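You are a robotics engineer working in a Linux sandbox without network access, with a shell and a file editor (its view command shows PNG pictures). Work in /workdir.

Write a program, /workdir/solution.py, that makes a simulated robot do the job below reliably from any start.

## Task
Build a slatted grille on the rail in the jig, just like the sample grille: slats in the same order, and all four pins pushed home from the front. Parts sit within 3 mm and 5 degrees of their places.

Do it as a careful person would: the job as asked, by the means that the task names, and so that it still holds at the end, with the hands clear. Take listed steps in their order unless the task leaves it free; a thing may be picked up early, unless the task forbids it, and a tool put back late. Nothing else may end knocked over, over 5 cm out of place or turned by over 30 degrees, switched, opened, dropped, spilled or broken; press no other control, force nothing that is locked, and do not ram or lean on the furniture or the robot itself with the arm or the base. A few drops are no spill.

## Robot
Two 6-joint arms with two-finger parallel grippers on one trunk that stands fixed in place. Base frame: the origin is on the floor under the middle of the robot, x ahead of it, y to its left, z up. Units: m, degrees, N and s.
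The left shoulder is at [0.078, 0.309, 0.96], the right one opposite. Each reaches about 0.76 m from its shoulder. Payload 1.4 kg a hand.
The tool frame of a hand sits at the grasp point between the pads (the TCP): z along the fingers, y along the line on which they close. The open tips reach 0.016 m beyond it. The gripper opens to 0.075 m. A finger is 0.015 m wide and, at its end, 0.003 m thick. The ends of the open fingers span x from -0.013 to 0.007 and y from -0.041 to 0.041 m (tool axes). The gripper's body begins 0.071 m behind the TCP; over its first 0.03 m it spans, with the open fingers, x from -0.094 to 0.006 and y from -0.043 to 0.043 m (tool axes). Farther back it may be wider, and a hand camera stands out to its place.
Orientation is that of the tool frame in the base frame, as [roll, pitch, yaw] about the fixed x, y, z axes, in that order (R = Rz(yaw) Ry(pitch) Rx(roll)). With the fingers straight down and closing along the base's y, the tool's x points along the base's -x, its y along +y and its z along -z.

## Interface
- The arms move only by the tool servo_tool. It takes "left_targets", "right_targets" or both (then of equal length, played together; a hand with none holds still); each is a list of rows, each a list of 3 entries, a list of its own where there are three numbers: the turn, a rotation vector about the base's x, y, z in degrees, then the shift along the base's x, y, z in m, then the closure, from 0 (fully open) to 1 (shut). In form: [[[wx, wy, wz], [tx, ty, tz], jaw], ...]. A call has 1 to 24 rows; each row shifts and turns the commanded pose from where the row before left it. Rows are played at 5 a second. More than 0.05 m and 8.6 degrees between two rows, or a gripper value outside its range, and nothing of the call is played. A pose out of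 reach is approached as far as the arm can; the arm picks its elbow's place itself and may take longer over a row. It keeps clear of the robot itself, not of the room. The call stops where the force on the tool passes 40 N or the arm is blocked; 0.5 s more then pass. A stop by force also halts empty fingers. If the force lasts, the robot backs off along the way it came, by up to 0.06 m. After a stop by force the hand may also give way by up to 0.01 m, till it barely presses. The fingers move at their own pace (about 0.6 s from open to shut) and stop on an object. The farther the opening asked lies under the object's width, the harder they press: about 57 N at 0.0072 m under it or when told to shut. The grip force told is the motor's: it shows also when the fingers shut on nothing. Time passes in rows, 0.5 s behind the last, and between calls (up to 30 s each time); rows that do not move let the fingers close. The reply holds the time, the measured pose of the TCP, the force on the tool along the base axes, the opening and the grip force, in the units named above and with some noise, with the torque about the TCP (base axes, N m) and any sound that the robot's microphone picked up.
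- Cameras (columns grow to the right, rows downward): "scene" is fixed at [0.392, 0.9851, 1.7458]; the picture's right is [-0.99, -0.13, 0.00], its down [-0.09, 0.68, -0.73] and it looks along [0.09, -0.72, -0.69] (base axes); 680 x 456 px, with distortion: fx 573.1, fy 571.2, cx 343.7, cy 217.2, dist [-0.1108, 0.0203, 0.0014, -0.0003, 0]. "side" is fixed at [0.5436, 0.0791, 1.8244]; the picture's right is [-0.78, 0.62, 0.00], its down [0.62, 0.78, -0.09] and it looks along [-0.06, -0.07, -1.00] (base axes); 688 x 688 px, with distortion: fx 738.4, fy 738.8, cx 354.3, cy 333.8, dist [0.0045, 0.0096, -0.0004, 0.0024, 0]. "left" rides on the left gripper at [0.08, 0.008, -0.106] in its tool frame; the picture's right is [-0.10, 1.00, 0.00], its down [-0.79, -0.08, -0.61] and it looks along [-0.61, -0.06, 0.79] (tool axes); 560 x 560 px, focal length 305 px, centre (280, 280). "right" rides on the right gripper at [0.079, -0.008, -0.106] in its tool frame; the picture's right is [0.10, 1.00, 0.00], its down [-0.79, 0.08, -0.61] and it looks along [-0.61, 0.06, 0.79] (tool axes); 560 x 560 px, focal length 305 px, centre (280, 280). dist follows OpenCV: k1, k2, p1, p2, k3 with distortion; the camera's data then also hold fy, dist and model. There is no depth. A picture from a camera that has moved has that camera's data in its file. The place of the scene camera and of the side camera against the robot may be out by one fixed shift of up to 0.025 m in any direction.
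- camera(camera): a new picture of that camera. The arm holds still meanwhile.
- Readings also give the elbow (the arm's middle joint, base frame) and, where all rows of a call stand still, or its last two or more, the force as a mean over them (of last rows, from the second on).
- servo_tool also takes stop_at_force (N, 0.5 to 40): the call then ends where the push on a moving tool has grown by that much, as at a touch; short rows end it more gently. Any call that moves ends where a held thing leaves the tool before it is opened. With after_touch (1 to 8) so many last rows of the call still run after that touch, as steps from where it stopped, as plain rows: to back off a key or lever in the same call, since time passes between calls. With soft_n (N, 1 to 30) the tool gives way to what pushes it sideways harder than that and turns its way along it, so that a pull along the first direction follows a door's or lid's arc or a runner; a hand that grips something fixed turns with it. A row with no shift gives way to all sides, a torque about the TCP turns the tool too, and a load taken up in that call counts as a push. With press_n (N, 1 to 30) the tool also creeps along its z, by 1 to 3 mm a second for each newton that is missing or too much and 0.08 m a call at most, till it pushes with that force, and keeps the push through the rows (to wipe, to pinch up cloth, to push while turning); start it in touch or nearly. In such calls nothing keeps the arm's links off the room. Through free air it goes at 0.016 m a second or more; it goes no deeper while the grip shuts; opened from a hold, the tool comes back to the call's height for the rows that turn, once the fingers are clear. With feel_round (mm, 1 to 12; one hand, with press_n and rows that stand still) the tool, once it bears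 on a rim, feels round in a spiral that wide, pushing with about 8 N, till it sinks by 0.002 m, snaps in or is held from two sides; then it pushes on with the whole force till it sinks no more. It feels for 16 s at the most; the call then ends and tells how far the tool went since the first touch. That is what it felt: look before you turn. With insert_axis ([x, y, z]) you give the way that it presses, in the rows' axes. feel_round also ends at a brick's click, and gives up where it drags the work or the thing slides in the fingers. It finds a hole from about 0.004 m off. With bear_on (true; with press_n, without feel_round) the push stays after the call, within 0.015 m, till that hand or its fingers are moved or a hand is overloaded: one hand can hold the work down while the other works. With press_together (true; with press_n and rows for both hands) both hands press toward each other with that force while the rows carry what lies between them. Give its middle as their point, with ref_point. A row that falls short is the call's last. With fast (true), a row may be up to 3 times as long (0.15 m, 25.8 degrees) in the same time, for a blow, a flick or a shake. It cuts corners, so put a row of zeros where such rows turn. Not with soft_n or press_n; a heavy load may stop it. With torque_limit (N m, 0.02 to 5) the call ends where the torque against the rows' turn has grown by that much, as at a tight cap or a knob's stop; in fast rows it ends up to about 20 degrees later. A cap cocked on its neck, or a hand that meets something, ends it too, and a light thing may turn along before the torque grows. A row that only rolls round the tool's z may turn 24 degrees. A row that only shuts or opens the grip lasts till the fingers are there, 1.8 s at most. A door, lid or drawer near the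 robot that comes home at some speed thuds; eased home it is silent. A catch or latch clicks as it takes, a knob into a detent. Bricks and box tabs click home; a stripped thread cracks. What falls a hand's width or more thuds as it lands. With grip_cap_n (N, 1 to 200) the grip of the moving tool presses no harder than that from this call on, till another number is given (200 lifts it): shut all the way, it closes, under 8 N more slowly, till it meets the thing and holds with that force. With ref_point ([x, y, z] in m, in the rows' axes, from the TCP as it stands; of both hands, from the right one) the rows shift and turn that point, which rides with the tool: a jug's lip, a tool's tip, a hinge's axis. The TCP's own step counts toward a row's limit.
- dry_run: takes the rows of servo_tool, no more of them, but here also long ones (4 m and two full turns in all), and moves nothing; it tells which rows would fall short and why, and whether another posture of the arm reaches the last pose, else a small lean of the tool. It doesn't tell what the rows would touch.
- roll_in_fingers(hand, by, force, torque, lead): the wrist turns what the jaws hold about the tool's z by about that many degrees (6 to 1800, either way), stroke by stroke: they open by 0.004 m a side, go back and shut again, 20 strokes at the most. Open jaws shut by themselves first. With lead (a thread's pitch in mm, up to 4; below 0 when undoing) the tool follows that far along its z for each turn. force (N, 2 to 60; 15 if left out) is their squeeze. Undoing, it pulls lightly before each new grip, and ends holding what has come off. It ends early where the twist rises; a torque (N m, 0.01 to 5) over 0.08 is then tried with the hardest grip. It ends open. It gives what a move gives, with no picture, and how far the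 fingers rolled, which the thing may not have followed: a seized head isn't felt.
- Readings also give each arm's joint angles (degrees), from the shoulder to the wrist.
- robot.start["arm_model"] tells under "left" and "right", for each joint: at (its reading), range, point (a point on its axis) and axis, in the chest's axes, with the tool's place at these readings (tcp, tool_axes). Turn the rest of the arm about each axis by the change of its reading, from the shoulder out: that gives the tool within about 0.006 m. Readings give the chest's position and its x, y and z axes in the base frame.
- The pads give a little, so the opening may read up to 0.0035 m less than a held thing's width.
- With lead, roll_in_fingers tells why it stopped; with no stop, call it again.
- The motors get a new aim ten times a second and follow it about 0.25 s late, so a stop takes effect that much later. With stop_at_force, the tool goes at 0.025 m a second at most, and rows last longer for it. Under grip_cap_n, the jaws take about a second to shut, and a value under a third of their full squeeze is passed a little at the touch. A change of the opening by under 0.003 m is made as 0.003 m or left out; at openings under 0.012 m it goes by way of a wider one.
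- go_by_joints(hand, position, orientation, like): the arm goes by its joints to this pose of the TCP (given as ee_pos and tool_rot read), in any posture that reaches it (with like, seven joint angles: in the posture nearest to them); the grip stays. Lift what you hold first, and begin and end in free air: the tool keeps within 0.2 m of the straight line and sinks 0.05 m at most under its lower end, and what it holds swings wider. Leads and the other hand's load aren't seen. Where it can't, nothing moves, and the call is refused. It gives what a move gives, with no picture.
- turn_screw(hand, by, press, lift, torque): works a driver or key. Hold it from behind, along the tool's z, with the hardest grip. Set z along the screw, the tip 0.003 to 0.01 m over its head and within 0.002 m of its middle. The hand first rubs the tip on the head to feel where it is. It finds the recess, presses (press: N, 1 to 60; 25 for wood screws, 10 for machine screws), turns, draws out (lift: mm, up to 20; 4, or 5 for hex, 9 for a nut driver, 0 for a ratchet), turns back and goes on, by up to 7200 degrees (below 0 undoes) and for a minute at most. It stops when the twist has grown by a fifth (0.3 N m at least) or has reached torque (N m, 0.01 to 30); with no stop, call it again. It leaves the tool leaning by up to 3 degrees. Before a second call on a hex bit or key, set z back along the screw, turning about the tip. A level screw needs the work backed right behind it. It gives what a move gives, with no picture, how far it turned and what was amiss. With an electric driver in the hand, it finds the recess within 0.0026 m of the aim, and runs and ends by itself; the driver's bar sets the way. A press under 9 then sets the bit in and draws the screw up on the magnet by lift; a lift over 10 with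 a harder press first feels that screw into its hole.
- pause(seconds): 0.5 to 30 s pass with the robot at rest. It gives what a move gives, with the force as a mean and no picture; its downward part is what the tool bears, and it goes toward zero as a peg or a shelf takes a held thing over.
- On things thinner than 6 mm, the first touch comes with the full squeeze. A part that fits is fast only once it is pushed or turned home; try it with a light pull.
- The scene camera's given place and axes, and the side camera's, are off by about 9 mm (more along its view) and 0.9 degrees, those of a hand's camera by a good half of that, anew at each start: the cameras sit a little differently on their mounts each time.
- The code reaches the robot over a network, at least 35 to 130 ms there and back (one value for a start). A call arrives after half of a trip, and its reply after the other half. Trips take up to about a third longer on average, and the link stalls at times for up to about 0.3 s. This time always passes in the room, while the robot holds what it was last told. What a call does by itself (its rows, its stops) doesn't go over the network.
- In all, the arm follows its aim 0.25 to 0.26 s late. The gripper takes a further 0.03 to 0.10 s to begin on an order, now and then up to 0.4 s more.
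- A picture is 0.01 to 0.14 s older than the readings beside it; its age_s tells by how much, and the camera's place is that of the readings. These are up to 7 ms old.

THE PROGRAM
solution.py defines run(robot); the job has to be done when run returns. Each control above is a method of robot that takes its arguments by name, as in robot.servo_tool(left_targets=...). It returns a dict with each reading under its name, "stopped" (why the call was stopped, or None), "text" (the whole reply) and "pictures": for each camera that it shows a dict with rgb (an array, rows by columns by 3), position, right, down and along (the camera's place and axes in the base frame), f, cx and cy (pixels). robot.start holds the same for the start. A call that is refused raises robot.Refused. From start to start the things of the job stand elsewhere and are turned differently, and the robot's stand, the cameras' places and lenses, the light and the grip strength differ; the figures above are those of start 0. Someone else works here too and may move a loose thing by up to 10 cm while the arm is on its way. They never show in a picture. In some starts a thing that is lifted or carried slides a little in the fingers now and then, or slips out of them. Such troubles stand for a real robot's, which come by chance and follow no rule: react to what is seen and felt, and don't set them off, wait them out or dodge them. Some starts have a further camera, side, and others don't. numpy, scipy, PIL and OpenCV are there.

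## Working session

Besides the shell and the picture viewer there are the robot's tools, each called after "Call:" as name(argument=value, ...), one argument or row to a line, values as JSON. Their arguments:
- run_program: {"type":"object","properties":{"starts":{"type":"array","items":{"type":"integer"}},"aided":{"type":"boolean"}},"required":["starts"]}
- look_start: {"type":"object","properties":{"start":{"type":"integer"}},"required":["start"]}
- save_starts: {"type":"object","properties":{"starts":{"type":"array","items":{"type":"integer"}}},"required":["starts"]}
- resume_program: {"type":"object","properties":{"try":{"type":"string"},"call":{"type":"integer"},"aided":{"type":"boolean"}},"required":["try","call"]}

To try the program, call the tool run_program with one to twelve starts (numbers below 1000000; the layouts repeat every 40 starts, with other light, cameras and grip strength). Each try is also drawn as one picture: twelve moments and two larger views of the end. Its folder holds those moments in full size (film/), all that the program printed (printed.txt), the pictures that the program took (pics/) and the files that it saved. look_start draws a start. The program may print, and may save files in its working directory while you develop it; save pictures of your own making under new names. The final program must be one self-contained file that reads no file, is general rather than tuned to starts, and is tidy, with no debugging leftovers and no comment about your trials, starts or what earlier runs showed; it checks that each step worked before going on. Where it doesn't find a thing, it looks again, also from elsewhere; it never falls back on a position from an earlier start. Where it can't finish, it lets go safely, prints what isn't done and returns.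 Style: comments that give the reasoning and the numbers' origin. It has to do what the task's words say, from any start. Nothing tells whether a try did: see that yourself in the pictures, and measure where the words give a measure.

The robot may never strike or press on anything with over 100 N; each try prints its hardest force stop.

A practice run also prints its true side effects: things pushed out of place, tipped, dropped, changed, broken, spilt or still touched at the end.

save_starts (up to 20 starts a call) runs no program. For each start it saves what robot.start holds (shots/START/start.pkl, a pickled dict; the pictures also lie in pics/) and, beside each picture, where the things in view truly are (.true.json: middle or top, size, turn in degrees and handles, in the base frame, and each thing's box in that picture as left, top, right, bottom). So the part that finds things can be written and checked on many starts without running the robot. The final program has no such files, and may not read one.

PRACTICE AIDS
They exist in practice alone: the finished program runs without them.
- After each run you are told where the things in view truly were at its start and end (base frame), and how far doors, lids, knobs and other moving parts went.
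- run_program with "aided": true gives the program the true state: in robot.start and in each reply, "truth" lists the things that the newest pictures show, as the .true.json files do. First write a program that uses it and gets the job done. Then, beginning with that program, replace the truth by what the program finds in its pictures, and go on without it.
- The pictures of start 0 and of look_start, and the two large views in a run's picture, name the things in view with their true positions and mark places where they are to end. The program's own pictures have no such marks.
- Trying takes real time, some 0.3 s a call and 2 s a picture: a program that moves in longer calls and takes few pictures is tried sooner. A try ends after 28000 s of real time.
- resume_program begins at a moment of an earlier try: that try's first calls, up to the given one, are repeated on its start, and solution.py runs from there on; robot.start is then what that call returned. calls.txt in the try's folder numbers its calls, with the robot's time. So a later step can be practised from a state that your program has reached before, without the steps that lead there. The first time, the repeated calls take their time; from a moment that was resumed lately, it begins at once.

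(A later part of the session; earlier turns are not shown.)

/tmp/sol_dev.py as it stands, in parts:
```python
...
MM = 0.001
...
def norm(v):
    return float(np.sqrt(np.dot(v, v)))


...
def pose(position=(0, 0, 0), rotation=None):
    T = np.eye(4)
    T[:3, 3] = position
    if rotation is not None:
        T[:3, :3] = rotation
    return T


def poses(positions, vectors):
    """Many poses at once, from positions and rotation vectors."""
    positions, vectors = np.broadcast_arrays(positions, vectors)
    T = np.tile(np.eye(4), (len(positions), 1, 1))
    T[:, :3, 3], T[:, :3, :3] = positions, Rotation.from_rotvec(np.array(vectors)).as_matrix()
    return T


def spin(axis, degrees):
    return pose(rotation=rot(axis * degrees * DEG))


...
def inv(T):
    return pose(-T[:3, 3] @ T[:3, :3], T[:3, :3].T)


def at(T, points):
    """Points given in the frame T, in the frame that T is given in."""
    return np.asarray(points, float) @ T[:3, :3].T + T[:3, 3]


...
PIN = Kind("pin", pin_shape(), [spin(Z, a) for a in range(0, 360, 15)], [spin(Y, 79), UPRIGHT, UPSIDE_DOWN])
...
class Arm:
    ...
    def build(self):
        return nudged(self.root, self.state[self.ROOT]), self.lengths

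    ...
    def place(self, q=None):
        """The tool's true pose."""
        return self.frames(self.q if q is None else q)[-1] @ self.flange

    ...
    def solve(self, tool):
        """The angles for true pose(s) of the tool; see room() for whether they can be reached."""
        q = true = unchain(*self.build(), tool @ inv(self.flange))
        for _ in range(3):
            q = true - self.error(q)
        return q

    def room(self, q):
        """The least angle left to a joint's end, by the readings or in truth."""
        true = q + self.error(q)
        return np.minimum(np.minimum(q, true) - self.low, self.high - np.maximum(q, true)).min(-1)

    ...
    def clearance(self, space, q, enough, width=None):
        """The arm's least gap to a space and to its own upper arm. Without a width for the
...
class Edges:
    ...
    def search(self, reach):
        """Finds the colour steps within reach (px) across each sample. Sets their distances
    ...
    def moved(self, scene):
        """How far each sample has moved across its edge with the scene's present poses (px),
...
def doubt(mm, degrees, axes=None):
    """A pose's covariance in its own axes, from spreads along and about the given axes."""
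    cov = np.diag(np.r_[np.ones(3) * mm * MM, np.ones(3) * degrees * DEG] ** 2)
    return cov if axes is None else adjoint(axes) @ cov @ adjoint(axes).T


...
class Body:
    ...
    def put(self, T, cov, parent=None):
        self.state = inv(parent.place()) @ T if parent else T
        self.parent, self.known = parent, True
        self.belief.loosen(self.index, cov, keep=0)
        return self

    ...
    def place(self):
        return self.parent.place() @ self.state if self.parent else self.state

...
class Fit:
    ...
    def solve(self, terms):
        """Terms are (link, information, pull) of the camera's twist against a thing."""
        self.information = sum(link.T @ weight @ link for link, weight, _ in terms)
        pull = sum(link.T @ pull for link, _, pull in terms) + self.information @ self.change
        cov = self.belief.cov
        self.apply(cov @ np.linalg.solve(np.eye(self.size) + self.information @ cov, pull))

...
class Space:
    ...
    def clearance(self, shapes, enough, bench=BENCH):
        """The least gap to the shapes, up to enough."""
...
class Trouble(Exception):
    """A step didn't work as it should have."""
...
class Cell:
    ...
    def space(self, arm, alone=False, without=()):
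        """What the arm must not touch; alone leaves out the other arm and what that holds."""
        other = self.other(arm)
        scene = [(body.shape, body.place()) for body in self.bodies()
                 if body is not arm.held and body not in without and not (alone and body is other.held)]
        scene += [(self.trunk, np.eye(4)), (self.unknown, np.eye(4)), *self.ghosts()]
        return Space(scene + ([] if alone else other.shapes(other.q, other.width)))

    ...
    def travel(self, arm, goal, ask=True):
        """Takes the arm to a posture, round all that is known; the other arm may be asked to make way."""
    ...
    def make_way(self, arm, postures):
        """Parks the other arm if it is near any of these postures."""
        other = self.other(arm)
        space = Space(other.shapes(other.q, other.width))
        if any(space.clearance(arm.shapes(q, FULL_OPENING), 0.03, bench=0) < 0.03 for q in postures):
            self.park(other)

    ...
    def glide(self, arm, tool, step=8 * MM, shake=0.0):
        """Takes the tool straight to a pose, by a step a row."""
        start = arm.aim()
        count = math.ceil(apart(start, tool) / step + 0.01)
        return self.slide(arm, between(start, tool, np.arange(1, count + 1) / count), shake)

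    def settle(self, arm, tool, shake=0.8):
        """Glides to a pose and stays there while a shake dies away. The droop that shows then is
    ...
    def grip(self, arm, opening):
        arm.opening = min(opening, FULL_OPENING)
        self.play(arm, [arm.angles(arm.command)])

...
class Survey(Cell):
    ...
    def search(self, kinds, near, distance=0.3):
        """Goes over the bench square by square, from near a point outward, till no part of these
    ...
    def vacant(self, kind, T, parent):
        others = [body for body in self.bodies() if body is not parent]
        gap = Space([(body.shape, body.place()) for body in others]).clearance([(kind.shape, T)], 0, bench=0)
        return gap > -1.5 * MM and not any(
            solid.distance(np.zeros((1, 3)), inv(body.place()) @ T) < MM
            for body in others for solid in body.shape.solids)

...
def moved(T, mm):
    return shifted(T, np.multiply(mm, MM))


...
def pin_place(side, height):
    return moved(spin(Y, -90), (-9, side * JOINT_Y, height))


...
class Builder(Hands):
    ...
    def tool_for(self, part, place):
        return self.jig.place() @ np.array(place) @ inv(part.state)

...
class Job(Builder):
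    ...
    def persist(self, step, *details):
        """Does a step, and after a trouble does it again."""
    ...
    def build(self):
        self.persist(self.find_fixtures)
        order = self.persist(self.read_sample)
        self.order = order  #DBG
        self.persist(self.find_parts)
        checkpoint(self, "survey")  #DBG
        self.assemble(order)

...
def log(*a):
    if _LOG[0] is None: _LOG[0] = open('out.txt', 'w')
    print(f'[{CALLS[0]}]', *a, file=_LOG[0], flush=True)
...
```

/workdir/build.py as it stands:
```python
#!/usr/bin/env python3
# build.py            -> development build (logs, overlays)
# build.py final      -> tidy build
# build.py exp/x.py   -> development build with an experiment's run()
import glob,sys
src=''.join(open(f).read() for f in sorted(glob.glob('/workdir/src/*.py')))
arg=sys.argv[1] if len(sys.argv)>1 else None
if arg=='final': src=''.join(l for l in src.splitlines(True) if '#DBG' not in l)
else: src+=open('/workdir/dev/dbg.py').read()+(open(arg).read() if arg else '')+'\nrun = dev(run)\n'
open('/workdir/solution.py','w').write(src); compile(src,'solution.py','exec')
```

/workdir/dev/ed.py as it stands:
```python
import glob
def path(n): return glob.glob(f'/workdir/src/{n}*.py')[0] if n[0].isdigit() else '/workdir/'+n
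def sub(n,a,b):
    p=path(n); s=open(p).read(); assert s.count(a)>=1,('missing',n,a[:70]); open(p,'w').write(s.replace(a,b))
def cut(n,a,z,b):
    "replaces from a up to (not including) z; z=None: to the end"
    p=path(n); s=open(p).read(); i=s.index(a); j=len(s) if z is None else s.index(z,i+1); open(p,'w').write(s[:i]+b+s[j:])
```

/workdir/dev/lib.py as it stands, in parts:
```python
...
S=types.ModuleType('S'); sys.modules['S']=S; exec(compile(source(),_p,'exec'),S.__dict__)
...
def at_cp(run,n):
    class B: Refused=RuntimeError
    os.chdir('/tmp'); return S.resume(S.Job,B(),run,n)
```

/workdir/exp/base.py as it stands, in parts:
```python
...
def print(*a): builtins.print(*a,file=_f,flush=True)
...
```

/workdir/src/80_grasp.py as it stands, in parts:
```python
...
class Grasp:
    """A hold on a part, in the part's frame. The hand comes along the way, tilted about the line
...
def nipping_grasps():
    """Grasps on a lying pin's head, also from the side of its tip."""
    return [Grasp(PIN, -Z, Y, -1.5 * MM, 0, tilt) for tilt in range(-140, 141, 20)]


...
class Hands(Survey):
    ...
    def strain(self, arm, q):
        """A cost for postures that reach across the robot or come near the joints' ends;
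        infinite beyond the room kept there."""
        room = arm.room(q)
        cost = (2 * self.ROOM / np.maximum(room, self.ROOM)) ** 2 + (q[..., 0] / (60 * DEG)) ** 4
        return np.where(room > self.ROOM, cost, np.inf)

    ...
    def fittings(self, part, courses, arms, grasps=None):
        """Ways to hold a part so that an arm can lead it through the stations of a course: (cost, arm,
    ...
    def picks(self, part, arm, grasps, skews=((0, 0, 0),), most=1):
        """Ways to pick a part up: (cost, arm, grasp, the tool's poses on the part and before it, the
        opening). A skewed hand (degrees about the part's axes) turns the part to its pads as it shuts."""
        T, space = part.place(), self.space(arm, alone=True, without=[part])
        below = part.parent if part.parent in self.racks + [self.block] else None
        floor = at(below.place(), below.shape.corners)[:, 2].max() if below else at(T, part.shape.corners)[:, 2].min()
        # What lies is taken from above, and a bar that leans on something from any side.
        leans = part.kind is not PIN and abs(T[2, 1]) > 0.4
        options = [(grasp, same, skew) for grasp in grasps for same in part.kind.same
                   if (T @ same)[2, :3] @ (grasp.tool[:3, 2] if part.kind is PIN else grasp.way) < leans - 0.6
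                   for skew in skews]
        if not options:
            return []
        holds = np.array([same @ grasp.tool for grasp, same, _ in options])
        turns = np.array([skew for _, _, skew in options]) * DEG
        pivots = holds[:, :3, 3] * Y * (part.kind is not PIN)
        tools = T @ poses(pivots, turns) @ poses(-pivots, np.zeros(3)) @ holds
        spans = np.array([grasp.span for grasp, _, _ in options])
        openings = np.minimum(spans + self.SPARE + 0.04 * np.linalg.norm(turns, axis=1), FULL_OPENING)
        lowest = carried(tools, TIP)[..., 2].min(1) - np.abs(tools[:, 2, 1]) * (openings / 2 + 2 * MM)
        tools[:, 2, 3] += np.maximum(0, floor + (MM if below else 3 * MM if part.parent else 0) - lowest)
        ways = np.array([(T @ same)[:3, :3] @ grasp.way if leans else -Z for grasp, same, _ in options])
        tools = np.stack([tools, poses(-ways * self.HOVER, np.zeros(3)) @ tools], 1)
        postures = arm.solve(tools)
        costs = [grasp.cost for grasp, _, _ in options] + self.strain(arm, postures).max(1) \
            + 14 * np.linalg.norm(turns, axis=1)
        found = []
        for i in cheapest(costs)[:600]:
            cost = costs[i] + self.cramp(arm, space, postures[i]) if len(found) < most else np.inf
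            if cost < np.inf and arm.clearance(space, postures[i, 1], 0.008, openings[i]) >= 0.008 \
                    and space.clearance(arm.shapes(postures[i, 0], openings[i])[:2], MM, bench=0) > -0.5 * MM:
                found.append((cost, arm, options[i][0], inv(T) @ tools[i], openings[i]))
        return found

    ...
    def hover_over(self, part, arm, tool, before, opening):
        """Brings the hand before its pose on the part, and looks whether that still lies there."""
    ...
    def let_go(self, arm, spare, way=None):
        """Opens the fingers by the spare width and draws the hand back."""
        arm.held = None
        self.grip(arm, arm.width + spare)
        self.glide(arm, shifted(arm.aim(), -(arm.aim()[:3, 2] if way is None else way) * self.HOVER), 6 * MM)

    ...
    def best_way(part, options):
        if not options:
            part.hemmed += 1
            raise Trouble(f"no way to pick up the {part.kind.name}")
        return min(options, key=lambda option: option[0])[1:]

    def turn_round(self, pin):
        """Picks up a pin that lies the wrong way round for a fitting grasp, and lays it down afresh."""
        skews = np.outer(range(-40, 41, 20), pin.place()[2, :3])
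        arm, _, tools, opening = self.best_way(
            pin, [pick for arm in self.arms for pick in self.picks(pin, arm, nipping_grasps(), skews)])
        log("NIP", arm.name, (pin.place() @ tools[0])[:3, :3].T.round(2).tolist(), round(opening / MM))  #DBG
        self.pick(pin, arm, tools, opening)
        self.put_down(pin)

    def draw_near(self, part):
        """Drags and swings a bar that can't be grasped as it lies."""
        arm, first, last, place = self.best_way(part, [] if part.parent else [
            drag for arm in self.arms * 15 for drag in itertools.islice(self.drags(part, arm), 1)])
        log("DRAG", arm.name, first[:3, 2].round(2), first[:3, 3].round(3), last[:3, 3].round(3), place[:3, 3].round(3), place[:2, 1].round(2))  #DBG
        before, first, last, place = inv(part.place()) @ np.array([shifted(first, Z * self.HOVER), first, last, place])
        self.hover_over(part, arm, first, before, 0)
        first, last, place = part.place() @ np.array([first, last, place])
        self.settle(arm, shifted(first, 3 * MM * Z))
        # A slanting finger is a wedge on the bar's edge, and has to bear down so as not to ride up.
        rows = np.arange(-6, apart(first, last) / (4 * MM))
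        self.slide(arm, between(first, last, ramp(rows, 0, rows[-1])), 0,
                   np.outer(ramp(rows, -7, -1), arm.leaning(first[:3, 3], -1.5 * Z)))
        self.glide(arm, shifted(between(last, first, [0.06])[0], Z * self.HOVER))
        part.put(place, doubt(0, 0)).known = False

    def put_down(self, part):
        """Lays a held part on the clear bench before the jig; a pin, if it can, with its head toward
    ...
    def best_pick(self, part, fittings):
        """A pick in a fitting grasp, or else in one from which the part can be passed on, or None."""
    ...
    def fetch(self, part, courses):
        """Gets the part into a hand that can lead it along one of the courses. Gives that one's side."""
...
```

```bash
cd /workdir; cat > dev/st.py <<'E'
import glob,re,ast,sys,collections,numpy as np
D=collections.defaultdict(list)
for f in sorted(glob.glob(f'/workdir/runs/{sys.argv[1]}_*/out.txt')):
    base=None
    for l in open(f):
        m=re.search(r'ST (\d+) (\w+) (\[.*\])',l)
        if not m: continue
        st=ast.literal_eval(m[3])
        if len(st)<2: continue
        a,b=st
        base=base or a
        D[m[2]].append((1000*np.abs(np.subtract(a[0],base[0])).max(), 1000*(a[0][2]-.909), 1000*(b[0][2]-.909)))
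for k,v in D.items():
    v=np.array(v); print(k,len(v),'left shift mean/max',v[:,0].mean().round(2),v[:,0].max().round(1),'left dz max',v[:,1].max().round(1),'right dz',np.percentile(v[:,2],[0,10,50,90,100]).round(1))
E
python3 dev/st.py 049; echo; python3 dev/st.py 050; for s in 126 381 4 129 33 13; do echo == $s; grep -E "LIES|LAID|NIP|AGAIN|TROUBLE|PICK pin|PASS|part pin|Error" runs/050_start$s/out.txt | cut -c1-170 | awk '/PICK pin/{f=1} f' | head -24; done
```

```text
lead 157 left shift mean/max 0.89 2.0 left dz max 1.0 right dz [1. 1. 1. 1. 6.]
bear 157 left shift mean/max 0.78 16.0 left dz max 15.0 right dz [0. 1. 1. 1. 2.]
open 156 left shift mean/max 0.26 1.0 left dz max 1.0 right dz [0. 0. 1. 1. 1.]
draw 156 left shift mean/max 0.12 1.0 left dz max 0.0 right dz [0. 0. 0. 0. 1.]
shut 156 left shift mean/max 0.12 1.0 left dz max 0.0 right dz [0. 0. 0. 0. 1.]
grip 156 left shift mean/max 0.74 4.0 left dz max 1.0 right dz [0. 1. 1. 1. 2.]
lift 155 left shift mean/max 0.79 77.0 left dz max 1.0 right dz [1. 1. 1. 3. 8.]

lead 112 left shift mean/max 0.28 1.0 left dz max 1.0 right dz [ 1.   2.   5.   9.9 15. ]
bear 112 left shift mean/max 0.29 1.0 left dz max 0.0 right dz [1.  1.  2.  6.9 9. ]
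open 112 left shift mean/max 0.29 1.0 left dz max 0.0 right dz [0. 0. 1. 1. 1.]
draw 112 left shift mean/max 0.28 1.0 left dz max 0.0 right dz [0. 0. 0. 0. 0.]
grip 104 left shift mean/max 0.47 1.0 left dz max 1.0 right dz [0. 1. 1. 1. 1.]
lift 104 left shift mean/max 0.31 1.0 left dz max 1.0 right dz [ 1.   1.3  4.  10.7 13. ]
== 126
[211] PICK pin left 0.8 [ -4.5   0.   17.   -0.  150.   -0. ] [  7. -33.  55.  38.  -2.   6.]
[219] PASS 5.4 [0.42 0.09 0.88] [-0.9  0.3  0.3] [0. 0. 1.] 0 [ -4. -43.  85.  54. -69. -66.] [ 34. -51. 110. -51.  40.  14.]
[232] PASS 5.5 [0.41 0.09 0.9 ] [0.9 0.1 0.4] [-0.5  0.  -0.9] 0 [ 30. -53.  93. -12.  54.  28.] [-10. -73. 130. -31. -65.  51.]
[254] part pin 0.91 [0.486 0.058 0.746]
[254] LIES [[-0.981, 0.039, 0.191], [-0.058, -0.013, 0.006]]
[254] NIP left [[-0.77, -0.36, -0.53], [-0.07, 0.87, -0.49], [0.63, -0.34, -0.69]] 28
[261] TROUBLE the pin is not where it was nip>turn_round>pick>lose
[267] part pin 0.83 [0.487 0.05  0.747]
[267] LIES [[-0.9, -0.389, 0.194], [-0.057, -0.021, 0.007]]
[267] NIP left [[-0.54, -0.66, -0.53], [-0.44, 0.75, -0.49], [0.72, -0.04, -0.69]] 28
[277] TROUBLE the pin is not where it was nip>turn_round>pick>lose
[324] part pin 0.82 [0.492 0.044 0.746]
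[324] LIES [[-0.593, -0.782, 0.192], [-0.052, -0.027, 0.006]]
[324] NIP right [[-0.27, -0.95, -0.18], [-0.65, 0.32, -0.69], [0.71, -0.07, -0.7]] 28
[328] TROUBLE the right hand met something nip>turn_round>pick>settle
[329] LIES [[-0.559, -0.805, 0.2], [-0.051, -0.027, 0.006]]
[329] NIP right [[-0.23, -0.96, -0.17], [-0.66, 0.28, -0.69], [0.71, -0.04, -0.7]] 28
[333] TROUBLE the right hand met something nip>turn_round>pick>settle
[334] LIES [[-0.554, -0.809, 0.198], [-0.051, -0.027, 0.006]]
[334] NIP right [[-0.22, -0.96, -0.18], [-0.66, 0.28, -0.69], [0.71, -0.04, -0.7]] 28
[338] TROUBLE the right hand met something nip>turn_round>pick>settle
[339] LIES [[-0.558, -0.804, 0.206], [-0.051, -0.027, 0.006]]
[339] NIP right [[0.03, -0.92, -0.4], [-0.67, 0.28, -0.69], [0.75, 0.28, -0.6]] 28
[345] TROUBLE the pin is not where it was nip>turn_round>pick>lose
== 381
[366] PICK pin left 4.8 [  -1.2   -4.3   16.5 -125.6  -96.4  -33.7] [-22. -32.  65.  60.  35.  80.]
[383] part pin 0.84 [ 0.374 -0.018  0.746]
[383] LIES [[-0.981, 0.007, 0.196], [-0.069, 0.013, 0.006]]
[383] NIP right [[-0.76, 0.39, -0.52], [0.1, 0.87, 0.49], [0.64, 0.32, -0.7]] 28
[390] TROUBLE the pin is not where it was nip>turn_round>pick>lose
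[400] part pin 0.81 [0.395 0.004 0.746]
[400] LIES [[-0.435, 0.88, 0.188], [-0.049, 0.035, 0.006]]
[400] TROUBLE no way to pick up the pin persist>nip>turn_round>best_way
[400] LIES [[-0.435, 0.88, 0.188], [-0.049, 0.035, 0.006]]
[400] TROUBLE no way to pick up the pin persist>nip>turn_round>best_way
[400] LIES [[-0.435, 0.88, 0.188], [-0.049, 0.035, 0.006]]
[400] TROUBLE no way to pick up the pin persist>nip>turn_round>best_way
[400] LIES [[-0.435, 0.88, 0.188], [-0.049, 0.035, 0.006]]
[400] TROUBLE no way to pick up the pin persist>nip>turn_round>best_way
[400] LIES [[-0.435, 0.88, 0.188], [-0.049, 0.035, 0.006]]
[400] TROUBLE no way to pick up the pin persist>nip>turn_round>best_way
[400] LIES [[-0.435, 0.88, 0.188], [-0.049, 0.035, 0.006]]
[400] TROUBLE no way to pick up the pin persist>nip>turn_round>best_way
[400] LIES [[-0.435, 0.88, 0.188], [-0.049, 0.035, 0.006]]
[400] TROUBLE no way to pick up the pin persist>nip>turn_round>best_way
== 4
[359] PICK pin left 4.2 [   0.     4.5   16.5  110.4 -110.4   29.6] [ 15. -34.  62.  63. -21. -78.]
[367] PASS 8.7 [ 0.32 -0.01  0.98] [-0.3  0.3  0.9] [0. 0. 1.] 0 [-28. -90. 132. -33. -64.  26.] [ 22. -89. 128. -16.  56.  52.]
[380] PASS 6.5 [ 0.29 -0.03  0.89] [ 1.  -0.2  0. ] [-0.5  0.  -0.9] 0 [ 18. -74. 131. -18.  63.  40.] [-33. -75. 127. -24. -62.  26.]
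[400] part pin 0.84 [ 0.345 -0.049  0.747]
[400] LIES [[0.626, -0.756, 0.19], [-0.098, -0.071, 0.007]]
[400] NIP right [[0.7, -0.64, -0.31], [-0.71, -0.66, -0.25], [-0.04, 0.4, -0.92]] 28
[416] part pin 0.84 [ 0.33  -0.049  0.746]
[416] LAID True [[-0.971, -0.136, 0.194], [-0.114, -0.071, 0.006]]
[416] PICK pin right 6.0 [-12.5   3.7  15.3 143.5 -38.4  74.7] [ 34. -64. 128.  -8.  11.  42.]
[422] TROUBLE the pin is not where it was fetch>take_up>pick>lose
[427] part pin 0.89 [ 0.374 -0.02   0.746]
[427] PICK pin left 7.2 [-12.2   3.2  16.7 151.2 -40.5  62.6] [-46. -57. 117. -14. -11.  54.]
[436] TROUBLE the pin is not where it was fetch>take_up>pick>lose
[441] part pin 0.85 [ 0.389 -0.029  0.747]
[441] TROUBLE no way to pick up the pin fetch>take_up>turn_round>best_way
[441] TROUBLE no way to pick up the pin fetch>take_up>turn_round>best_way
[441] TROUBLE no way to pick up the pin fetch>take_up>turn_round>best_way
[441] TROUBLE no way to pick up the pin fetch>take_up>turn_round>best_way
[441] TROUBLE no way to pick up the pin fetch>take_up>turn_round>best_way
[441] TROUBLE no way to pick up the pin fetch>take_up>turn_round>best_way
== 129
[209] PICK pin left 0.8 [ -4.5   0.   17.   -0.  150.    0. ] [  1. -34.  55.  38.  -0.  -1.]
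[217] PASS 6.2 [0.41 0.04 0.88] [-0.9  0.3  0.3] [0. 0. 1.] 0 [-11. -36.  71.  70. -69. -76.] [ 28. -57. 121. -60.  47.  14.]
[230] PASS 5.4 [0.4  0.03 0.9 ] [0.9 0.1 0.4] [-0.5  0.  -0.9] 0 [ 24. -60. 105. -21.  61.  27.] [-18. -70. 128. -38. -58.  41.]
[251] part pin 0.82 [0.449 0.064 0.746]
[251] LIES [[0.981, -0.036, 0.192], [-0.087, 0.044, 0.006]]
[251] NIP left [[-0.93, 0.08, -0.35], [-0.01, 0.97, 0.25], [0.36, 0.24, -0.9]] 28
[274] part pin 0.77 [0.39  0.005 0.746]
[274] LAID True [[-0.622, -0.758, 0.194], [-0.146, -0.015, 0.006]]
[274] PICK pin right 3.4 [-11.8   2.9  17.2 154.8 -41.5  56.3] [ 31. -52. 106.  -4.  32.  11.]
[281] TROUBLE the pin is not where it was fetch>take_up>pick>lose
[295] part pin 0.79 [0.384 0.04  0.746]
[295] PICK pin left 3.3 [ -13.1   -4.5   17.1 -140.8  -58.3  -58.3] [-22. -53. 120. -20. -32. -37.]
[301] TROUBLE the pin is not where it was fetch>take_up>pick>lose
[305] part pin 0.86 [0.388 0.011 0.746]
[305] PICK pin right 3.4 [-11.8   2.9  17.2 154.8 -41.5  56.3] [ 34. -54. 112. -15.  22.  26.]
[311] TROUBLE the pin is not where it was fetch>take_up>pick>lose
[316] part pin 0.9 [0.39  0.041 0.746]
[316] PICK pin left 3.3 [ -13.2   -4.5   17.  -140.8  -58.3  -58.3] [-20. -52. 115. -13. -37. -30.]
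[323] TROUBLE the pin is not where it was fetch>take_up>pick>lose
[329] part pin 0.91 [0.394 0.005 0.746]
[329] PICK pin right 3.4 [-11.9   2.9  17.2 154.8 -41.5  56.3] [ 31. -53. 109. -10.  28.  18.]
[339] TROUBLE the pin is not where it was fetch>take_up>pick>lose
[416] part pin 0.92 [0.612 0.266 0.761]
[416] part pin 0.86 [0.613 0.356 0.761]
== 33
[231] PICK pin left 2.8 [ -1.2   4.3  16.5 125.6 -96.4  33.7] [ 15. -21.  39.  75. -27. -90.]
[245] part pin 0.91 [0.426 0.135 0.746]
[245] LIES [[0.982, -0.001, 0.19], [-0.065, 0.069, 0.006]]
[245] NIP left [[-0.76, -0.13, -0.64], [0.05, 0.97, -0.25], [0.65, -0.23, -0.73]] 28
[261] part pin 0.91 [ 0.327 -0.017  0.746]
[261] LAID True [[-0.511, -0.837, 0.196], [-0.163, -0.084, 0.006]]
[261] PICK pin right 4.1 [-11.8   2.9  17.2 154.8 -41.5  56.3] [ 32. -59. 118.  -6.  36.   2.]
[268] TROUBLE the pin is not where it was fetch>take_up>pick>lose
[313] part pin 0.72 [0.318 0.003 0.747]
[313] PICK pin right 7.1 [-13.3   5.2  15.7 132.9 -55.1  69.2] [ 39. -59. 131. -31.  18.  56.]
[322] TROUBLE the pin is not where it was fetch>take_up>pick>lose
[395] part pin 0.93 [0.566 0.359 0.761]
[395] part pin 0.88 [0.566 0.404 0.761]
[395] part pin 0.79 [0.566 0.269 0.761]
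[399] part pin 0.82 [0.327 0.03  0.746]
[403] PICK pin left 2.7 [  -1.2   -4.3   16.5 -125.6  -96.4  -33.7] [ -7. -26.  50.  65.  31.  99.]
[412] AGAIN OK
[421] part pin 0.75 [0.316 0.113 0.757]
[421] PICK pin left 3.9 [  -1.2   -4.3   16.5 -125.6  -96.4  -33.7] [ -1. -30.  58.  56.  28. 105.]
[444] part pin 0.91 [0.391 0.063 0.746]
[444] LIES [[-0.977, 0.091, 0.194], [-0.099, -0.004, 0.006]]
[444] NIP left [[-0.79, -0.31, -0.53], [-0.01, 0.87, -0.49], [0.61, -0.38, -0.69]] 28
[450] TROUBLE the pin is not where it was nip>turn_round>pick>lose
[522] part pin 0.82 [0.566 0.269 0.761]
== 13
[209] PICK pin left 3.9 [ -5.8   0.   16.5   0.  140.   -0. ] [  7. -27.  49.  30.  -3.   4.]
[217] PASS 5.8 [0.47 0.12 0.9 ] [-0.7  0.2  0.7] [0. 0. 1.] 0 [  2. -38.  67.  66. -72. -58.] [ 31. -46.  92. -42.  47.  39.]
[230] PASS 5.3 [0.46 0.05 0.9 ] [ 0.4 -0.   0.9] [-0.5  0.  -0.9] 0 [ 21. -43.  96. -56.  65.  39.] [-17. -64. 125. -41. -50.  80.]
[316] part pin 0.88 [0.663 0.273 0.76 ]
[316] part pin 0.86 [0.663 0.318 0.76 ]
[316] part pin 0.83 [0.663 0.407 0.761]
[324] part pin 0.92 [0.528 0.091 0.746]
[324] LIES [[-0.0, 0.016, 1.0], [0.075, 0.203, 0.02]]
[324] NIP left [[-0.77, -0.01, -0.64], [0.01, 1.0, -0.02], [0.64, -0.02, -0.77]] 28
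[342] part pin 0.82 [0.482 0.09  0.746]
[342] LAID True [[-0.682, -0.705, 0.192], [-0.105, 0.019, 0.006]]
[342] PICK pin left 3.1 [ -6.4  -0.   15.4 166.3  -0.   68.9] [-34. -36.  66.  55.  31. -81.]
[351] AGAIN OK
[359] part pin 0.91 [0.512 0.139 0.746]
[359] PICK pin left 3.1 [ -5.8   0.   16.5   0.  140.    0. ] [  4. -28.  48.  31.  -5.  -2.]
[365] PASS 4.8 [0.46 0.09 0.88] [-0.9  0.3  0.3] [0. 0. 1.] 0 [ -2. -38.  67.  66. -63. -72.] [ 30. -48. 102. -50.  45.   9.]
[377] PASS 5.6 [ 0.44 -0.01  0.86] [0.9 0.  0.5] [-0.5  0.  -0.9] 0 [ 16. -53. 105. -27.  64.  19.] [-21. -55. 112. -33. -61.  46.]
[398] part pin 0.92 [0.507 0.036 0.746]
[398] LIES [[0.98, -0.053, 0.191], [-0.079, -0.035, 0.006]]
[398] NIP left [[-0.76, -0.08, -0.64], [0.11, 0.96, -0.25], [0.64, -0.26, -0.73]] 28
[421] part pin 0.74 [0.409 0.005 0.746]
[421] LAID True [[-0.354, -0.915, 0.192], [-0.177, -0.067, 0.006]]
[421] PICK pin right 4.6 [-12.2   3.2  16.7 151.2 -40.5  62.6] [ 28. -41.  78.  33.  41. -20.]
[429] TROUBLE the pin is not where it was fetch>take_up>pick>lose
```

```bash
cd /workdir; grep -n "Traceback" -B12 -A40 runs/050_start13/out.txt | grep -v "\^\|~" | cut -c1-170 | tail -48; sed -n 60,108p src/75_survey.py
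```

```text
1070-[599]  mv l 8 t=1313 err [ 1.4 -0.8  2.8] J [ 26 -34   0 -10 -52 -40] F [0.6, 0.7, 4.8] w 28.7 0.1  
1071-[600]  pic l cam [ 0.1 -0.2 -0.2  0.1  0.   0. ] F:1.00 F:0.99 ji:0.95 sagr:1.00 ra:0.79 ra:0.84 st:0.96 st:0.72 tora:0.77 besl:0.94 besl:0.98 besl:0.98 besl:0.97 be
1072-[601]  mv l 14 t=1317 err [0.5 0.5 0.3] J [ 13  -6  -1   1 -11  30] F [0.2, 0.0, 0.7] w 28.7 0.0  
1073-[601]   settle [0.6 0.4 0.4]
1074-[602]  mv l 1 t=1318 err [0.1 0.1 0.3] J [  6  -6   1  -1 -13  32] F [-0.5, 1.0, 0.4] w 0.0 44.1  
1075-[603]  mv l 1 t=1319 err [0.3 0.2 0.4] J [  9  -7  -1   1 -15  35] F [0.7, 1.1, 0.5] w 27.9 0.0  
1076-[604]  mv l 6 t=1321 err [-1.9  0.9 -3.8] J [ -5  43  41 -65  -8  32] F [-0.1, 0.4, -2.4] w 27.9 0.0  
1077-[604] TROUBLE the pin is not where it was fetch>take_up>pick>lose
1078-[604] CHECKPOINT trouble
1079-[604] PICK pin left 3.2 [ -11.7   -3.2   16.7 -151.2  -40.5  -62.6] [-42. -57. 115.  -4.  18. -77.]
1080-[605]  mv l 3 t=1322 err [-1.4  1.1 -3.5] J [  1  42  26 -40  -9  35] F [0.0, -0.9, -0.5] w 27.9 0.0  
1081-[606]  pic l cam [-0.  -0.5 -0.5  0.1 -0.   0.1] F:1.00 F:0.97 ji:0.95 sagr:0.84 ra:0.55 ra:0.77 st:0.95 tora:0.78 besl:0.94 besl:0.93 besl:0.97 besl:0.92 besl:0.95 
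1082:[606] Traceback (most recent call last):
1083-  File "solution.py", line 2894, in run
1084-    try: main(robot)
1086-  File "solution.py", line 2964, in main
1087-    try: job.pins_test()
1089-  File "solution.py", line 2956, in pins_test
1090-    self.persist(drop); self.persist(nip); self.persist(again)
1092-  File "solution.py", line 2737, in persist
1093-    return step(*details)
1094-  File "solution.py", line 2939, in drop
1095-    self.fetch(pin, courses); arm = pin.parent
1097-  File "solution.py", line 2280, in fetch
1098-    self.take_up(part, fittings)
1100-  File "solution.py", line 2267, in take_up
1101-    return self.pick(part, arm, tools, opening)
1103-  File "solution.py", line 2090, in pick
1104-    self.hover_over(part, arm, *tools, opening)
1106-  File "solution.py", line 2086, in hover_over
1107-    if self.confirm([self.look(arm)], part, 4 * slack) < 0.5:
1109-  File "solution.py", line 2051, in confirm
1110-    if agreement(0.5) < 0.75 or any(shot.seen[part] > 3 and shot.agreement[part] < 0.92 - gain for shot in shots):
1112-  File "solution.py", line 2048, in agreement
1113-    seen = np.array([shot.seen[part] for shot in shots])
1115-KeyError: <<run_path>.Body object at 0x7fc1fd9aba10>
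1116-
1117-[606] real 1358 cpu 275 MB 740 began 19:17
        return guesses

    def fence_in(self):
        """The job's own patch of the bench is that round its fixtures. Beside and behind it
        other things may stand, so the arms stay high there."""
        corners = np.vstack([at(body.place(), body.shape.corners) for body in self.fixtures])[:, :2]
        self.patch = corners.min(0) - (0.05, 0.07), corners.max(0) + (0.05, 0.07)
        self.front = corners[:, 0].min()
        (near, right), (far, left) = np.divide(self.patch, MM)
        top = BENCH / MM
        self.unknown = Shape().bulk((far, far + 300), 1000, (0, 1600), ANY)
        for edge, way in ((left, 1), (right, -1)):
            self.unknown.bulk((near, far), (edge, edge + way * 150), (0, top + 90), ANY)
            self.unknown.bulk((near, far), (edge + way * 150, edge + way * 600), (0, top + 280), ANY)
        self.unknown.done()

    def read_sample(self):
        """The order of the slats, once two clear views agree on it."""
        face = np.array(list(itertools.product([-9], (-90, 0, 90), (RAIL_TOP, 170, 260)))) * MM
        readings = []
        for side in (0.3, -0.3, 0, 0.5, -0.5):
            T = self.sample.place()
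            arm = self.view(at(T, face), 0.3, T[:3, :3] @ (-1, side, 0.4), 15, of=[self.sample])
            order, contrast = read_slats(self.look(arm), self.sample.place())
            log("sample", order, contrast)  #DBG
            if contrast > 0.1:
                if order in readings:
                    return order
                readings.append(order)
        raise Trouble("the sample's slats can't be told apart")

    def missing(self, kind):
        return [body for body in self.fixtures + self.parts if body.kind is kind and not body.known]

    def find_parts(self):
        """Takes stock, from scratch, of the parts that are neither built in nor held."""
        for part in self.parts:
            part.known = part.built or any(arm.held is part for arm in self.arms)
        for rack in self.racks:
            rack.shape = RACK.shape
        kinds = list(dict.fromkeys(part.kind for part in self.parts))
        for fixture in self.racks + [self.block]:
            grid = np.array(list(itertools.product((-0.85, -0.3, 0.3, 0.85), (-1.3, 0, 1.3), [1.7])))
            shots = [self.look(self.view(at(fixture.place(), grid * fixture.kind.half), 0.24, way, 15, of=[fixture]))
                     for way in ((-0.7, 0.35, 1), (-0.5, -0.35, 1))]
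            if fixture in self.racks:
                fixture.shape = BARE_RACK
            self.spot_seated(shots, kinds, [fixture])
        self.search(kinds, self.jig.place()[:2, 3] - (0.12, 0))
```

```bash
cd /workdir; sed -n 1,150p src/55_find.py
```

```text
# ----------------------------------------------------------------------------
# Finding a thing whose place is unknown, by the colours on both sides of its outline
# ----------------------------------------------------------------------------

def carried(T, points):
    """at() for many poses."""
    return np.einsum("hij,nj->hni", T[:, :3, :3], points, optimize=True) + T[:, None, :3, 3]


class Scan:
    """Scores poses of a kind of thing in frozen shots. Pixels tell nothing where they show the
    robot, a known thing of the colour that is looked for, or one that is well in front."""

    COARSE = 4  # px to a cell of the map of known things

    def __init__(self, shots):
        self.shots, self.taken = shots, []
        for shot in shots:
            columns, rows = (np.arange(self.COARSE / 2, n, self.COARSE) for n in shot.size)
            cells = np.stack(np.meshgrid(columns, rows), -1)
            self.taken.append([a.reshape(cells.shape[:2]) for a in cast(shot, shot.scenery, cells.reshape(-1, 2))[:2]])

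    def colours(self, number, T, points, material):
        """How well the points suit their material in a shot, and whether they are in view."""
        shot, (depth, stuff) = self.shots[number], self.taken[number]
        seen = carried(inv(shot.place()) @ T, points)
        pixels = shot.project(seen)
        u, v = np.moveaxis(np.clip(pixels, 0, shot.size - 1).astype(int) // self.COARSE, -1, 0)
        known, clear = stuff[v, u], depth[v, u] > seen[..., 2] - 0.02
        return shot.suit(material, pixels), shot.holds(pixels) & clear & (known != ROBOT) & (known != material)

    def filled(self, shape, T):
        """A quick test: has the thing's core the right colour wherever it is in view?"""
        core = [(solid.corners.mean(0) * 0.6 + corner * 0.4, solid.material)
                for solid in shape.solids for corner in solid.corners[::len(solid.corners) // 4 + 1]]
        points, material = map(np.array, zip(*core))
        suits, valid = np.swapaxes([self.colours(n, T, points, material) for n in range(len(self.shots))], 0, 1)
        return np.sum(suits * valid, (0, 2)) / (np.sum(valid, (0, 2)) + 0.5)

    def shown(self, shape, T):
        """The share of the thing's edges that is in view in the best of the shots."""
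        return max(self.colours(n, T[None], shape.points, ROBOT)[1].mean() for n in range(len(self.shots)))

    def shade(self, kind, T):
        """Beech and walnut have one hue, but walnut is darker than the fixtures' pine. Gives the
        log of that ratio, in the shot where the thing glints least."""
        corners = kind.shape.solids[0].corners
        core = at(T, corners.mean(0) + np.outer(np.linspace(-0.6, 0.6, 9), Y * corners[:, 1].max()))
        shades = [colour_at(shot, core)[0] - np.log(np.percentile(shot.soft[shot.suits[PINE] > 0.8, 0], 60))
                  for shot in self.shots if np.sum(shot.suits[PINE] > 0.8) > 200]
        return min((shade for shade in shades if not np.isnan(shade)), default=-0.4)

    def outlined(self, shape, T, gap):
        """The share of the outline with the thing's colour inside it and another outside."""
        plain = np.flatnonzero(shape.lines[shape.line_of, 14] < 0)
        i = plain[np.linspace(0, len(plain) - 1, 70).astype(int)]
        lines, points = shape.lines[shape.line_of[i]], shape.points[i]
        material, outward = lines[:, 13].astype(int), unit(lines[:, 6:9] + lines[:, 9:12])
        inward = min(gap, 0.7 * np.ptp(shape.corners, axis=0).min())
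        hits = count = 0
        for number, shot in enumerate(self.shots):
            eye = np.einsum("hji,hj->hi", T[:, :3, :3], shot.place()[:3, 3] - T[:, :3, 3])
            front1, front2 = (eye @ n.T > np.sum(points * n, 1) for n in (lines[:, 6:9], lines[:, 9:12]))
            inside, valid = self.colours(number, T, points - inward * outward, material)
            outside, beyond = self.colours(number, T, points + gap * outward, material)
            use = (front1 != front2) & valid
            hits += np.sum(use * inside * (1 - np.where(beyond, outside, 0.3)), 1)
            count += np.sum(use + 0.15 * (front1 != front2), 1) / 1.15
        return hits / np.maximum(count, 1)

    def ground(self, spots):
        """Lifts spots of the bench onto the known things there, as seen from far above."""
        shot, height = self.shots[0], 1000
        back = inv(pose(Z * height) @ UPSIDE_DOWN)
        scene = [(shape, back @ shot.place() @ T) for shape, T in shot.scenery[len(shot.robot):]]
        depth = cast(Pinhole(), scene, Pinhole().project(at(back, spots)))[0]
        return np.c_[spots[:, :2], np.maximum(spots[:, 2], height - depth)]

    def on_bench(self, kind, area, most):
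        """The likeliest poses of a thing that lies level in an area ((x, y) low and high), best first."""
        shape = kind.rough
        size = np.sort(np.ptp(shape.corners, axis=0))
        step = np.clip(size[1] / 3, 4 * MM, 12 * MM)
        turn = min(2.5 * step / size[2], 0.5)
        spots = np.mgrid[area[0][0]:area[1][0]:step, area[0][1]:area[1][1]:step].reshape(2, -1).T
        spots = poses(self.ground(np.c_[spots, np.full(len(spots), BENCH)]), np.zeros(3))
        found = []
        for rest in kind.rests:
            first = shape.solids[0]
            middle = at(rest, first.corners.mean(0))[None] * Z
            suit = [np.prod(self.colours(n, spots, middle, first.material), 0) for n in range(len(self.shots))]
            likely = spots[np.argsort(-np.sum(suit, 0)[:, 0])[:min(np.sum(np.max(suit, 0) > 0.3), 2000)]]
            T = (likely[:, None] @ poses(np.zeros(3), np.outer(np.arange(0, 2 * np.pi, turn), Z)) @ rest)
            T = T.reshape(-1, 4, 4)
            T = T[np.argsort(-np.hstack([self.filled(shape, batch) for batch in np.array_split(T, 8)]))[:12000]]
            score = np.hstack([self.outlined(shape, batch, step) for batch in np.array_split(T, 8)])
            for _ in range(most):
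                if score.max(initial=0) > 0.2:
                    best = T[score.argmax()]
                    score[np.linalg.norm(T[:, :3, 3] - best[:3, 3], axis=1) < size[2] / 5] = 0
                    found.append(self.climb(shape, best, step, turn))
        return sorted(found, key=lambda entry: -entry[0])[:most]

    def aslant(self, kind, area, most):
        """Like on_bench(), for a bar that leans on something. It is laid through pairs of the
        points of space that have its colour from all sides."""
        shape, step, random = kind.rough, 6 * MM, np.random.default_rng(0)
        (x0, y0), (x1, y1) = area
        points = np.mgrid[x0:x1:step, y0:y1:step, BENCH + step:BENCH + 0.32:step].reshape(3, -1).T
        suits, valid = np.swapaxes([self.colours(n, UPRIGHT[None], points, shape.solids[0].material)
                                    for n in range(len(self.shots))], 0, 1)[:, :, 0]
        evidence = np.sum(valid * np.log(0.1 + 1.9 * suits), 0)
        points = points[np.argsort(-evidence)[:min(np.sum(evidence > 0.9), 2000)]]
        if len(points) < 10:
            return []
        a, b = random.choice(points, (2, 30000)) + random.uniform(-step / 2, step / 2, (2, 30000, 3))
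        along = unit(b - a)
        across = unit(np.cross(along, random.normal(size=a.shape)))
        T = poses(a + along * random.uniform(0, kind.half[1], (len(a), 1)), np.zeros(3))
        T[:, :3, :3] = np.stack([across, along, np.cross(across, along)], -1)
        T = T[np.argsort(-self.filled(shape, T))[:8000]]
        score, found = np.hstack([self.outlined(shape, batch, step) for batch in np.array_split(T, 8)]), []
        while len(found) < most and score.max() > 0.2:
            best = T[score.argmax()]
            score[np.linalg.norm(T[:, :3, 3] - best[:3, 3], axis=1) < 0.02] = 0
            for scale in np.geomspace(1, 0.15, 10):
                moves = scale * random.normal(size=(2, 300, 3)) * np.linspace(0, 1, 300)[:, None]
                tries = best @ poses(moves[0] * (4, 12, 4) * MM, moves[1] * (3, 25, 3) * DEG)
                value, best = self.best(shape, tries, step)
            found.append((value, best))
        return found

    def by_screws(self, kind, most):
        """Like on_bench(), for a fixture: it is turned about each blue spot that may be its screw."""
        shot, eye = self.shots[0], self.shots[0].place()[:3, 3]
        blue = np.log(shot.rgb[..., 2] + 4) - np.log(shot.rgb[..., 0] + 4)
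        spot = (cv2.GaussianBlur(blue, (0, 0), 1.5) - cv2.GaussianBlur(blue, (0, 0), 4)) \
            * cv2.GaussianBlur(shot.suits[PINE], (0, 0), 5) * (0.3 + shot.suits[BLUE])
        v, u = np.nonzero((spot == cv2.dilate(spot, np.ones((9, 9)))) & (spot > 0.01))
        rays = shot.rays(np.c_[u, v][np.argsort(-spot[v, u])[:16]]) @ shot.place()[:3, :3].T
        turns, found = np.outer(np.arange(0, 360, 2) * DEG, Z), []
        for ray in rays[rays[:, 2] < -0.1]:
            T = np.vstack([poses(eye + ray * (BENCH + screw[2] - eye[2]) / ray[2], turns) @ pose(-screw)
                           for screw in kind.shape.screws if screw[0] < 0])
            score = self.outlined(kind.rough, T, 8 * MM)
            found.append((score.max(), T[score.argmax()]))
        return sorted(found, key=lambda entry: -entry[0])[:most]
```

```bash
cd /workdir; cat > /tmp/e.py <<'E'
from ed import *
sub('80','''        tools[:, 2, 3] += np.maximum(0, floor + (MM if below else 3 * MM if part.parent else 0) - lowest)
        ways = np.array([(T @ same)[:3, :3] @ grasp.way if leans else -Z for grasp, same, _ in options])
        tools = np.stack([tools, poses(-ways * self.HOVER, np.zeros(3)) @ tools], 1)
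        postures = arm.solve(tools)
        costs = [grasp.cost for grasp, _, _ in options] + self.strain(arm, postures).max(1) \\
            + 14 * np.linalg.norm(turns, axis=1)
''','''        rises = np.maximum(0, floor + (MM if below else 3 * MM if part.parent else 0) - lowest)
        tools[:, 2, 3] += rises
        ways = np.array([(T @ same)[:3, :3] @ grasp.way if leans else -Z for grasp, same, _ in options])
        costs = [grasp.cost for grasp, _, _ in options] + 14 * np.linalg.norm(turns, axis=1)
        if part.kind is PIN and part.parent is None:  # fingers that shut aslant or too high squeeze it out
            ways = tools[:, :3, 2]
            costs += np.where(rises < 2 * MM, rises / MM + 8 * np.abs(tools[:, 2, 1]), np.inf)
        tools = np.stack([tools, poses(-ways * self.HOVER, np.zeros(3)) @ tools], 1)
        postures = arm.solve(tools)
        costs += self.strain(arm, postures).max(1)
''')
cut('80','    def turn_round(self, pin):','    def draw_near(self, part):','''    def turn_round(self, pin):
        """Nips a pin that lies badly for a fitting grasp, if need be by its ends, and lays it down afresh."""
        skews = np.outer(range(-90, 91, 15), pin.place()[2, :3])
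        arm, _, tools, opening = self.best_way(
            pin, [pick for arm in self.arms for pick in self.picks(pin, arm, nipping_grasps(), skews)])
        log("NIP", arm.name, (pin.place() @ tools[0])[:3, :3].T.round(2).tolist(), round(opening / MM))  #DBG
        self.hover_over(pin, arm, *tools, opening)
        tool, before = pin.place() @ tools
        self.settle(arm, tool, 0.55)
        self.grip(arm, 0)
        arm.held = pin.put(pin.place(), doubt(3, 20), arm)
        self.glide(arm, before, 5 * MM)
        self.put_down(pin)

''')
E
PYTHONPATH=dev:/tmp:. python3 /tmp/e.py && ./build.py && cat > dev/p381.py <<'E'
from lib import *
job=at_cp(sys.argv[1],int(sys.argv[2]))
np.set_printoptions(precision=2,suppress=True)
pin=[p for p in job.parts if p.kind is S.PIN and not p.built][0]; pin.parent=None
J=job.jig.place(); print(J[:3,3])
home=S.pin_place(1,69); courses={0:[S.moved(home,-40*S.X),S.moved(home,-6*S.X)]}
fit=job.fittings(pin,courses,job.arms)
def code():
    if job.best_pick(pin,fit): return 'F'
    sk=np.outer(range(-90,91,15),pin.place()[2,:3])
    P=[p for arm in job.arms for p in job.picks(pin,arm,S.nipping_grasps(),sk)]
    return str(min(9,int((min(P,key=lambda p:p[0])[4]*1000-28.3)/0.698/15))) if P else '.'
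for gap in (0,0.005,0.012,0.03,0.06,0.1,0.16):
  row=[]
  for y in (0.1,0.03,-0.06):
    s=''
    for yaw in range(0,360,30):
        T=S.spin(S.Z,yaw)@S.PIN.rests[0]
        pin.state=J@S.pose((-0.04-gap-S.at(T,pin.shape.corners)[:,0].max(),y,0))@T
        s+=code()
    row.append(s)
  print(gap,row,flush=True)
for x,y,z in ((-0.028,0.085,0.04),(-0.028,-0.085,0.04),(-0.028,0.11,0.04),(-0.02,0.0,0.068),(-0.016,0.05,0.068)):
    s=''
    for yaw in range(0,360,30):
        pin.state=J@S.pose((x,y,z))@S.spin(S.Z,yaw)@S.PIN.rests[0]
        s+=code() if job.vacant(S.PIN,pin.state,pin) else ' '
    print(x,y,z,s)
E
time ./py dev/p381.py 048_start381 966; ls runs/048_start390/cp* | tail -30 | tr '\n' ' '; grep -n "EMPTY" src/*.py
```

```text
[ 0.44 -0.03  0.74]
0 ['...431FF34..', '...43FFF34..', '...43FFF34..']
0.005 ['0244FFFFF442', '0244FFFFF442', '0244FFFFF442']
0.012 ['013FFFFFFF31', '003FFFFFFF30', '003FFFFFFF30']
0.03 ['00FFFFFFFFF0', '000FFFFFFF00', '00FFFFFFFFF0']
0.06 ['00FFFFFFFFF0', '00FFFFFFFFF0', '00FFFFFFFFF0']
0.1 ['0FFFFF0FFFFF', '1FFFFF0FFFFF', '0FFFFFFFFFFF']
0.16 ['FFFFF121FFFF', 'FFFFF121FFFF', 'FFFFF121FFFF']
-0.028 0.085 0.04 ... .F......
-0.028 -0.085 0.04 ......... ..
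-0.028 0.11 0.04 ..442   4...
-0.02 0.0 0.068 .....   ....
-0.016 0.05 0.068    .     .  
runs/048_start390/cp107.pkl runs/048_start390/cp155.pkl runs/048_start390/cp204.pkl runs/048_start390/cp252.pkl runs/048_start390/cp301.pkl runs/048_start390/cp349.pkl runs/048_start390/cp401.pkl runs/048_start390/cp44.pkl runs/048_start390/cp451.pkl runs/048_start390/cp500.pkl runs/048_start390/cp548.pkl runs/048_start390/cp597.pkl runs/048_start390/cp645.pkl runs/048_start390/cp690.pkl runs/048_start390/cp733.pkl runs/048_start390/cp76.pkl runs/048_start390/cp775.pkl runs/048_start390/cp820.pkl runs/048_start390/cp867.pkl runs/048_start390/cp870.pkl runs/048_start390/cp873.pkl runs/048_start390/cp876.pkl runs/048_start390/cp879.pkl src/70_cell.py:22:    EMPTY = 2.5 * MM         # a slat, the thinnest part, reads about 5 mm
src/70_cell.py:87:                if each.held and each.width < self.EMPTY:
src/85_build.py:241:        if arm.width > self.EMPTY:
real	0m12.747s
user	0m12.830s
sys	0m0.052s
```

```bash
cd /workdir; cat > /tmp/e.py <<'E'
from ed import *
sub('80','''        leans = part.kind is not PIN and abs(T[2, 1]) > 0.4
''','''        leans, rolls = part.kind is not PIN and abs(T[2, 1]) > 0.4, part.kind is PIN and part.parent is None
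        flattest = 0.4 if leans else -0.25 if rolls else -0.6
''')
sub('80','''grasp.way) < leans - 0.6''','''grasp.way) < flattest''')
sub('80','''        if part.kind is PIN and part.parent is None:  # fingers that shut aslant or too high squeeze it out''','''        if rolls:  # fingers that shut aslant or too high squeeze it out''')
sub('80','''    return [Grasp(PIN, -Z, Y, -1.5 * MM, 0, tilt) for tilt in range(-140, 141, 20)]''','''    return [Grasp(PIN, -Z, Y, depth * MM, 0, tilt) for depth in (-1.5, 3) for tilt in range(-165, 166, 15)]''')
E
PYTHONPATH=dev:/tmp:. python3 /tmp/e.py && ./build.py && time ./py dev/p381.py 048_start381 966;  ./py dev/p381.py 048_start390 820
```

```text
[ 0.44 -0.03  0.74]
0 ['013431FF4.31', '01343FFF3431', '013.4FFF3.31']
0.005 ['0044FFFFF440', '0044FFFFF440', '0244FFFFF440']
0.012 ['001FFFFFFF30', '000FFFFFFF00', '001FFFFFFF10']
0.03 ['00FFFFFFFFF0', '000FFFFFFF00', '00FFFFFFFFF0']
0.06 ['00FFFFFFFFF0', '00FFFFFFFFF0', '00FFFFFFFFF0']
0.1 ['0FFFFF0FFFFF', '0FFFFF0FFFFF', '0FFFFFFFFFFF']
0.16 ['FFFFF000FFFF', 'FFFFF020FFFF', 'FFFFF100FFFF']
-0.028 0.085 0.04 0.. 2F134..0
-0.028 -0.085 0.04 0...431F3 ..
-0.028 0.11 0.04 0042F   3410
-0.02 0.0 0.068 00343   3430
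-0.016 0.05 0.068    4     4  
[0.51 0.12 0.74]
0 ['013.42FF4.31', '01344FFF4431', '013.4FFF4.31']
0.005 ['00444FFFF440', '00443FFFF440', '0244FFFFF440']
0.012 ['001F3FFFF430', '0004FFFFF410', '000FFFFFFF10']
0.03 ['00FFFFFFFF10', '000FFFFFFF00', '00FFFFFFFFF0']
0.06 ['00FFFFFFFFF0', '00FFFFFFFFF0', '00FFFFFFFFF0']
0.1 ['0FFFFFFFFFFF', '0FFFFFFFFFFF', '0FFFFFFFFFFF']
0.16 ['FFFFFFFFFFFF', 'FFFFFFFFFFFF', 'FFFFFFFFFFFF']
-0.028 0.085 0.04 0.. 3F134...
-0.028 -0.085 0.04 00..431F1 ..
-0.028 0.11 0.04 0042F   3420
-0.02 0.0 0.068 00343   3430
-0.016 0.05 0.068    4     4  
real	0m27.496s
user	0m26.583s
sys	0m1.048s
```

```bash
cd /workdir; cat > exp/pins.py <<'E'

class Pins(Job):
    def assemble(self, order):
        home = pin_place(1, 69); courses = {0: [moved(home, -40 * X), moved(home, -6 * X)]}
        self.last = None
        def step(pin):
            self.fetch(pin, courses); arm = pin.parent
            if self.last: log('RECOVERED'); print('ok', end=' ')
            for _ in range(300):
                side = self.random.choice((1, -1))
                place = moved(pin_place(side, 69), (self.random.uniform(-45, -20), self.random.uniform(-30, 0) * side * self.random.integers(2), self.random.uniform(0, 80) * self.random.integers(2)))
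                q = arm.solve(self.tool_for(pin, place))
                if arm.room(q) > self.ROOM and arm.clearance(self.space(arm, alone=True), q, 3 * MM) >= 3 * MM: break
            self.make_way(arm, [q]); self.travel(arm, arm.solve(self.tool_for(pin, moved(place, -20 * X)))); self.glide(arm, self.tool_for(pin, place), 5 * MM); self.let_go(arm, 0.008, X)
            pin.put(pin.place(), doubt(0, 0)).known = False
            self.last = True; log('DROPPED', (place[:3, 3] / MM).round())
        for n in range(7):
            self.persist(self.add, PIN, home, step)
    def search(self, *a):
        Job.search(self, *a)
        for p in self.parts:
            if p.kind is PIN and p.known and p.parent is None: log('LIES', (inv(self.jig.place()) @ p.place())[:3, 2:].T.round(3).tolist(), [(t['centre'], t.get('tilt')) for t in self.robot.truth if 'pin' in t['name']])
    def see_home(self, part, always=False): raise Trouble('pin not found')
def main(robot):
    try: Pins(robot).build()
    except Trouble as t: print('T', t)
run = main
E
./build.py exp/pins.py
```

```text
(no output)
```

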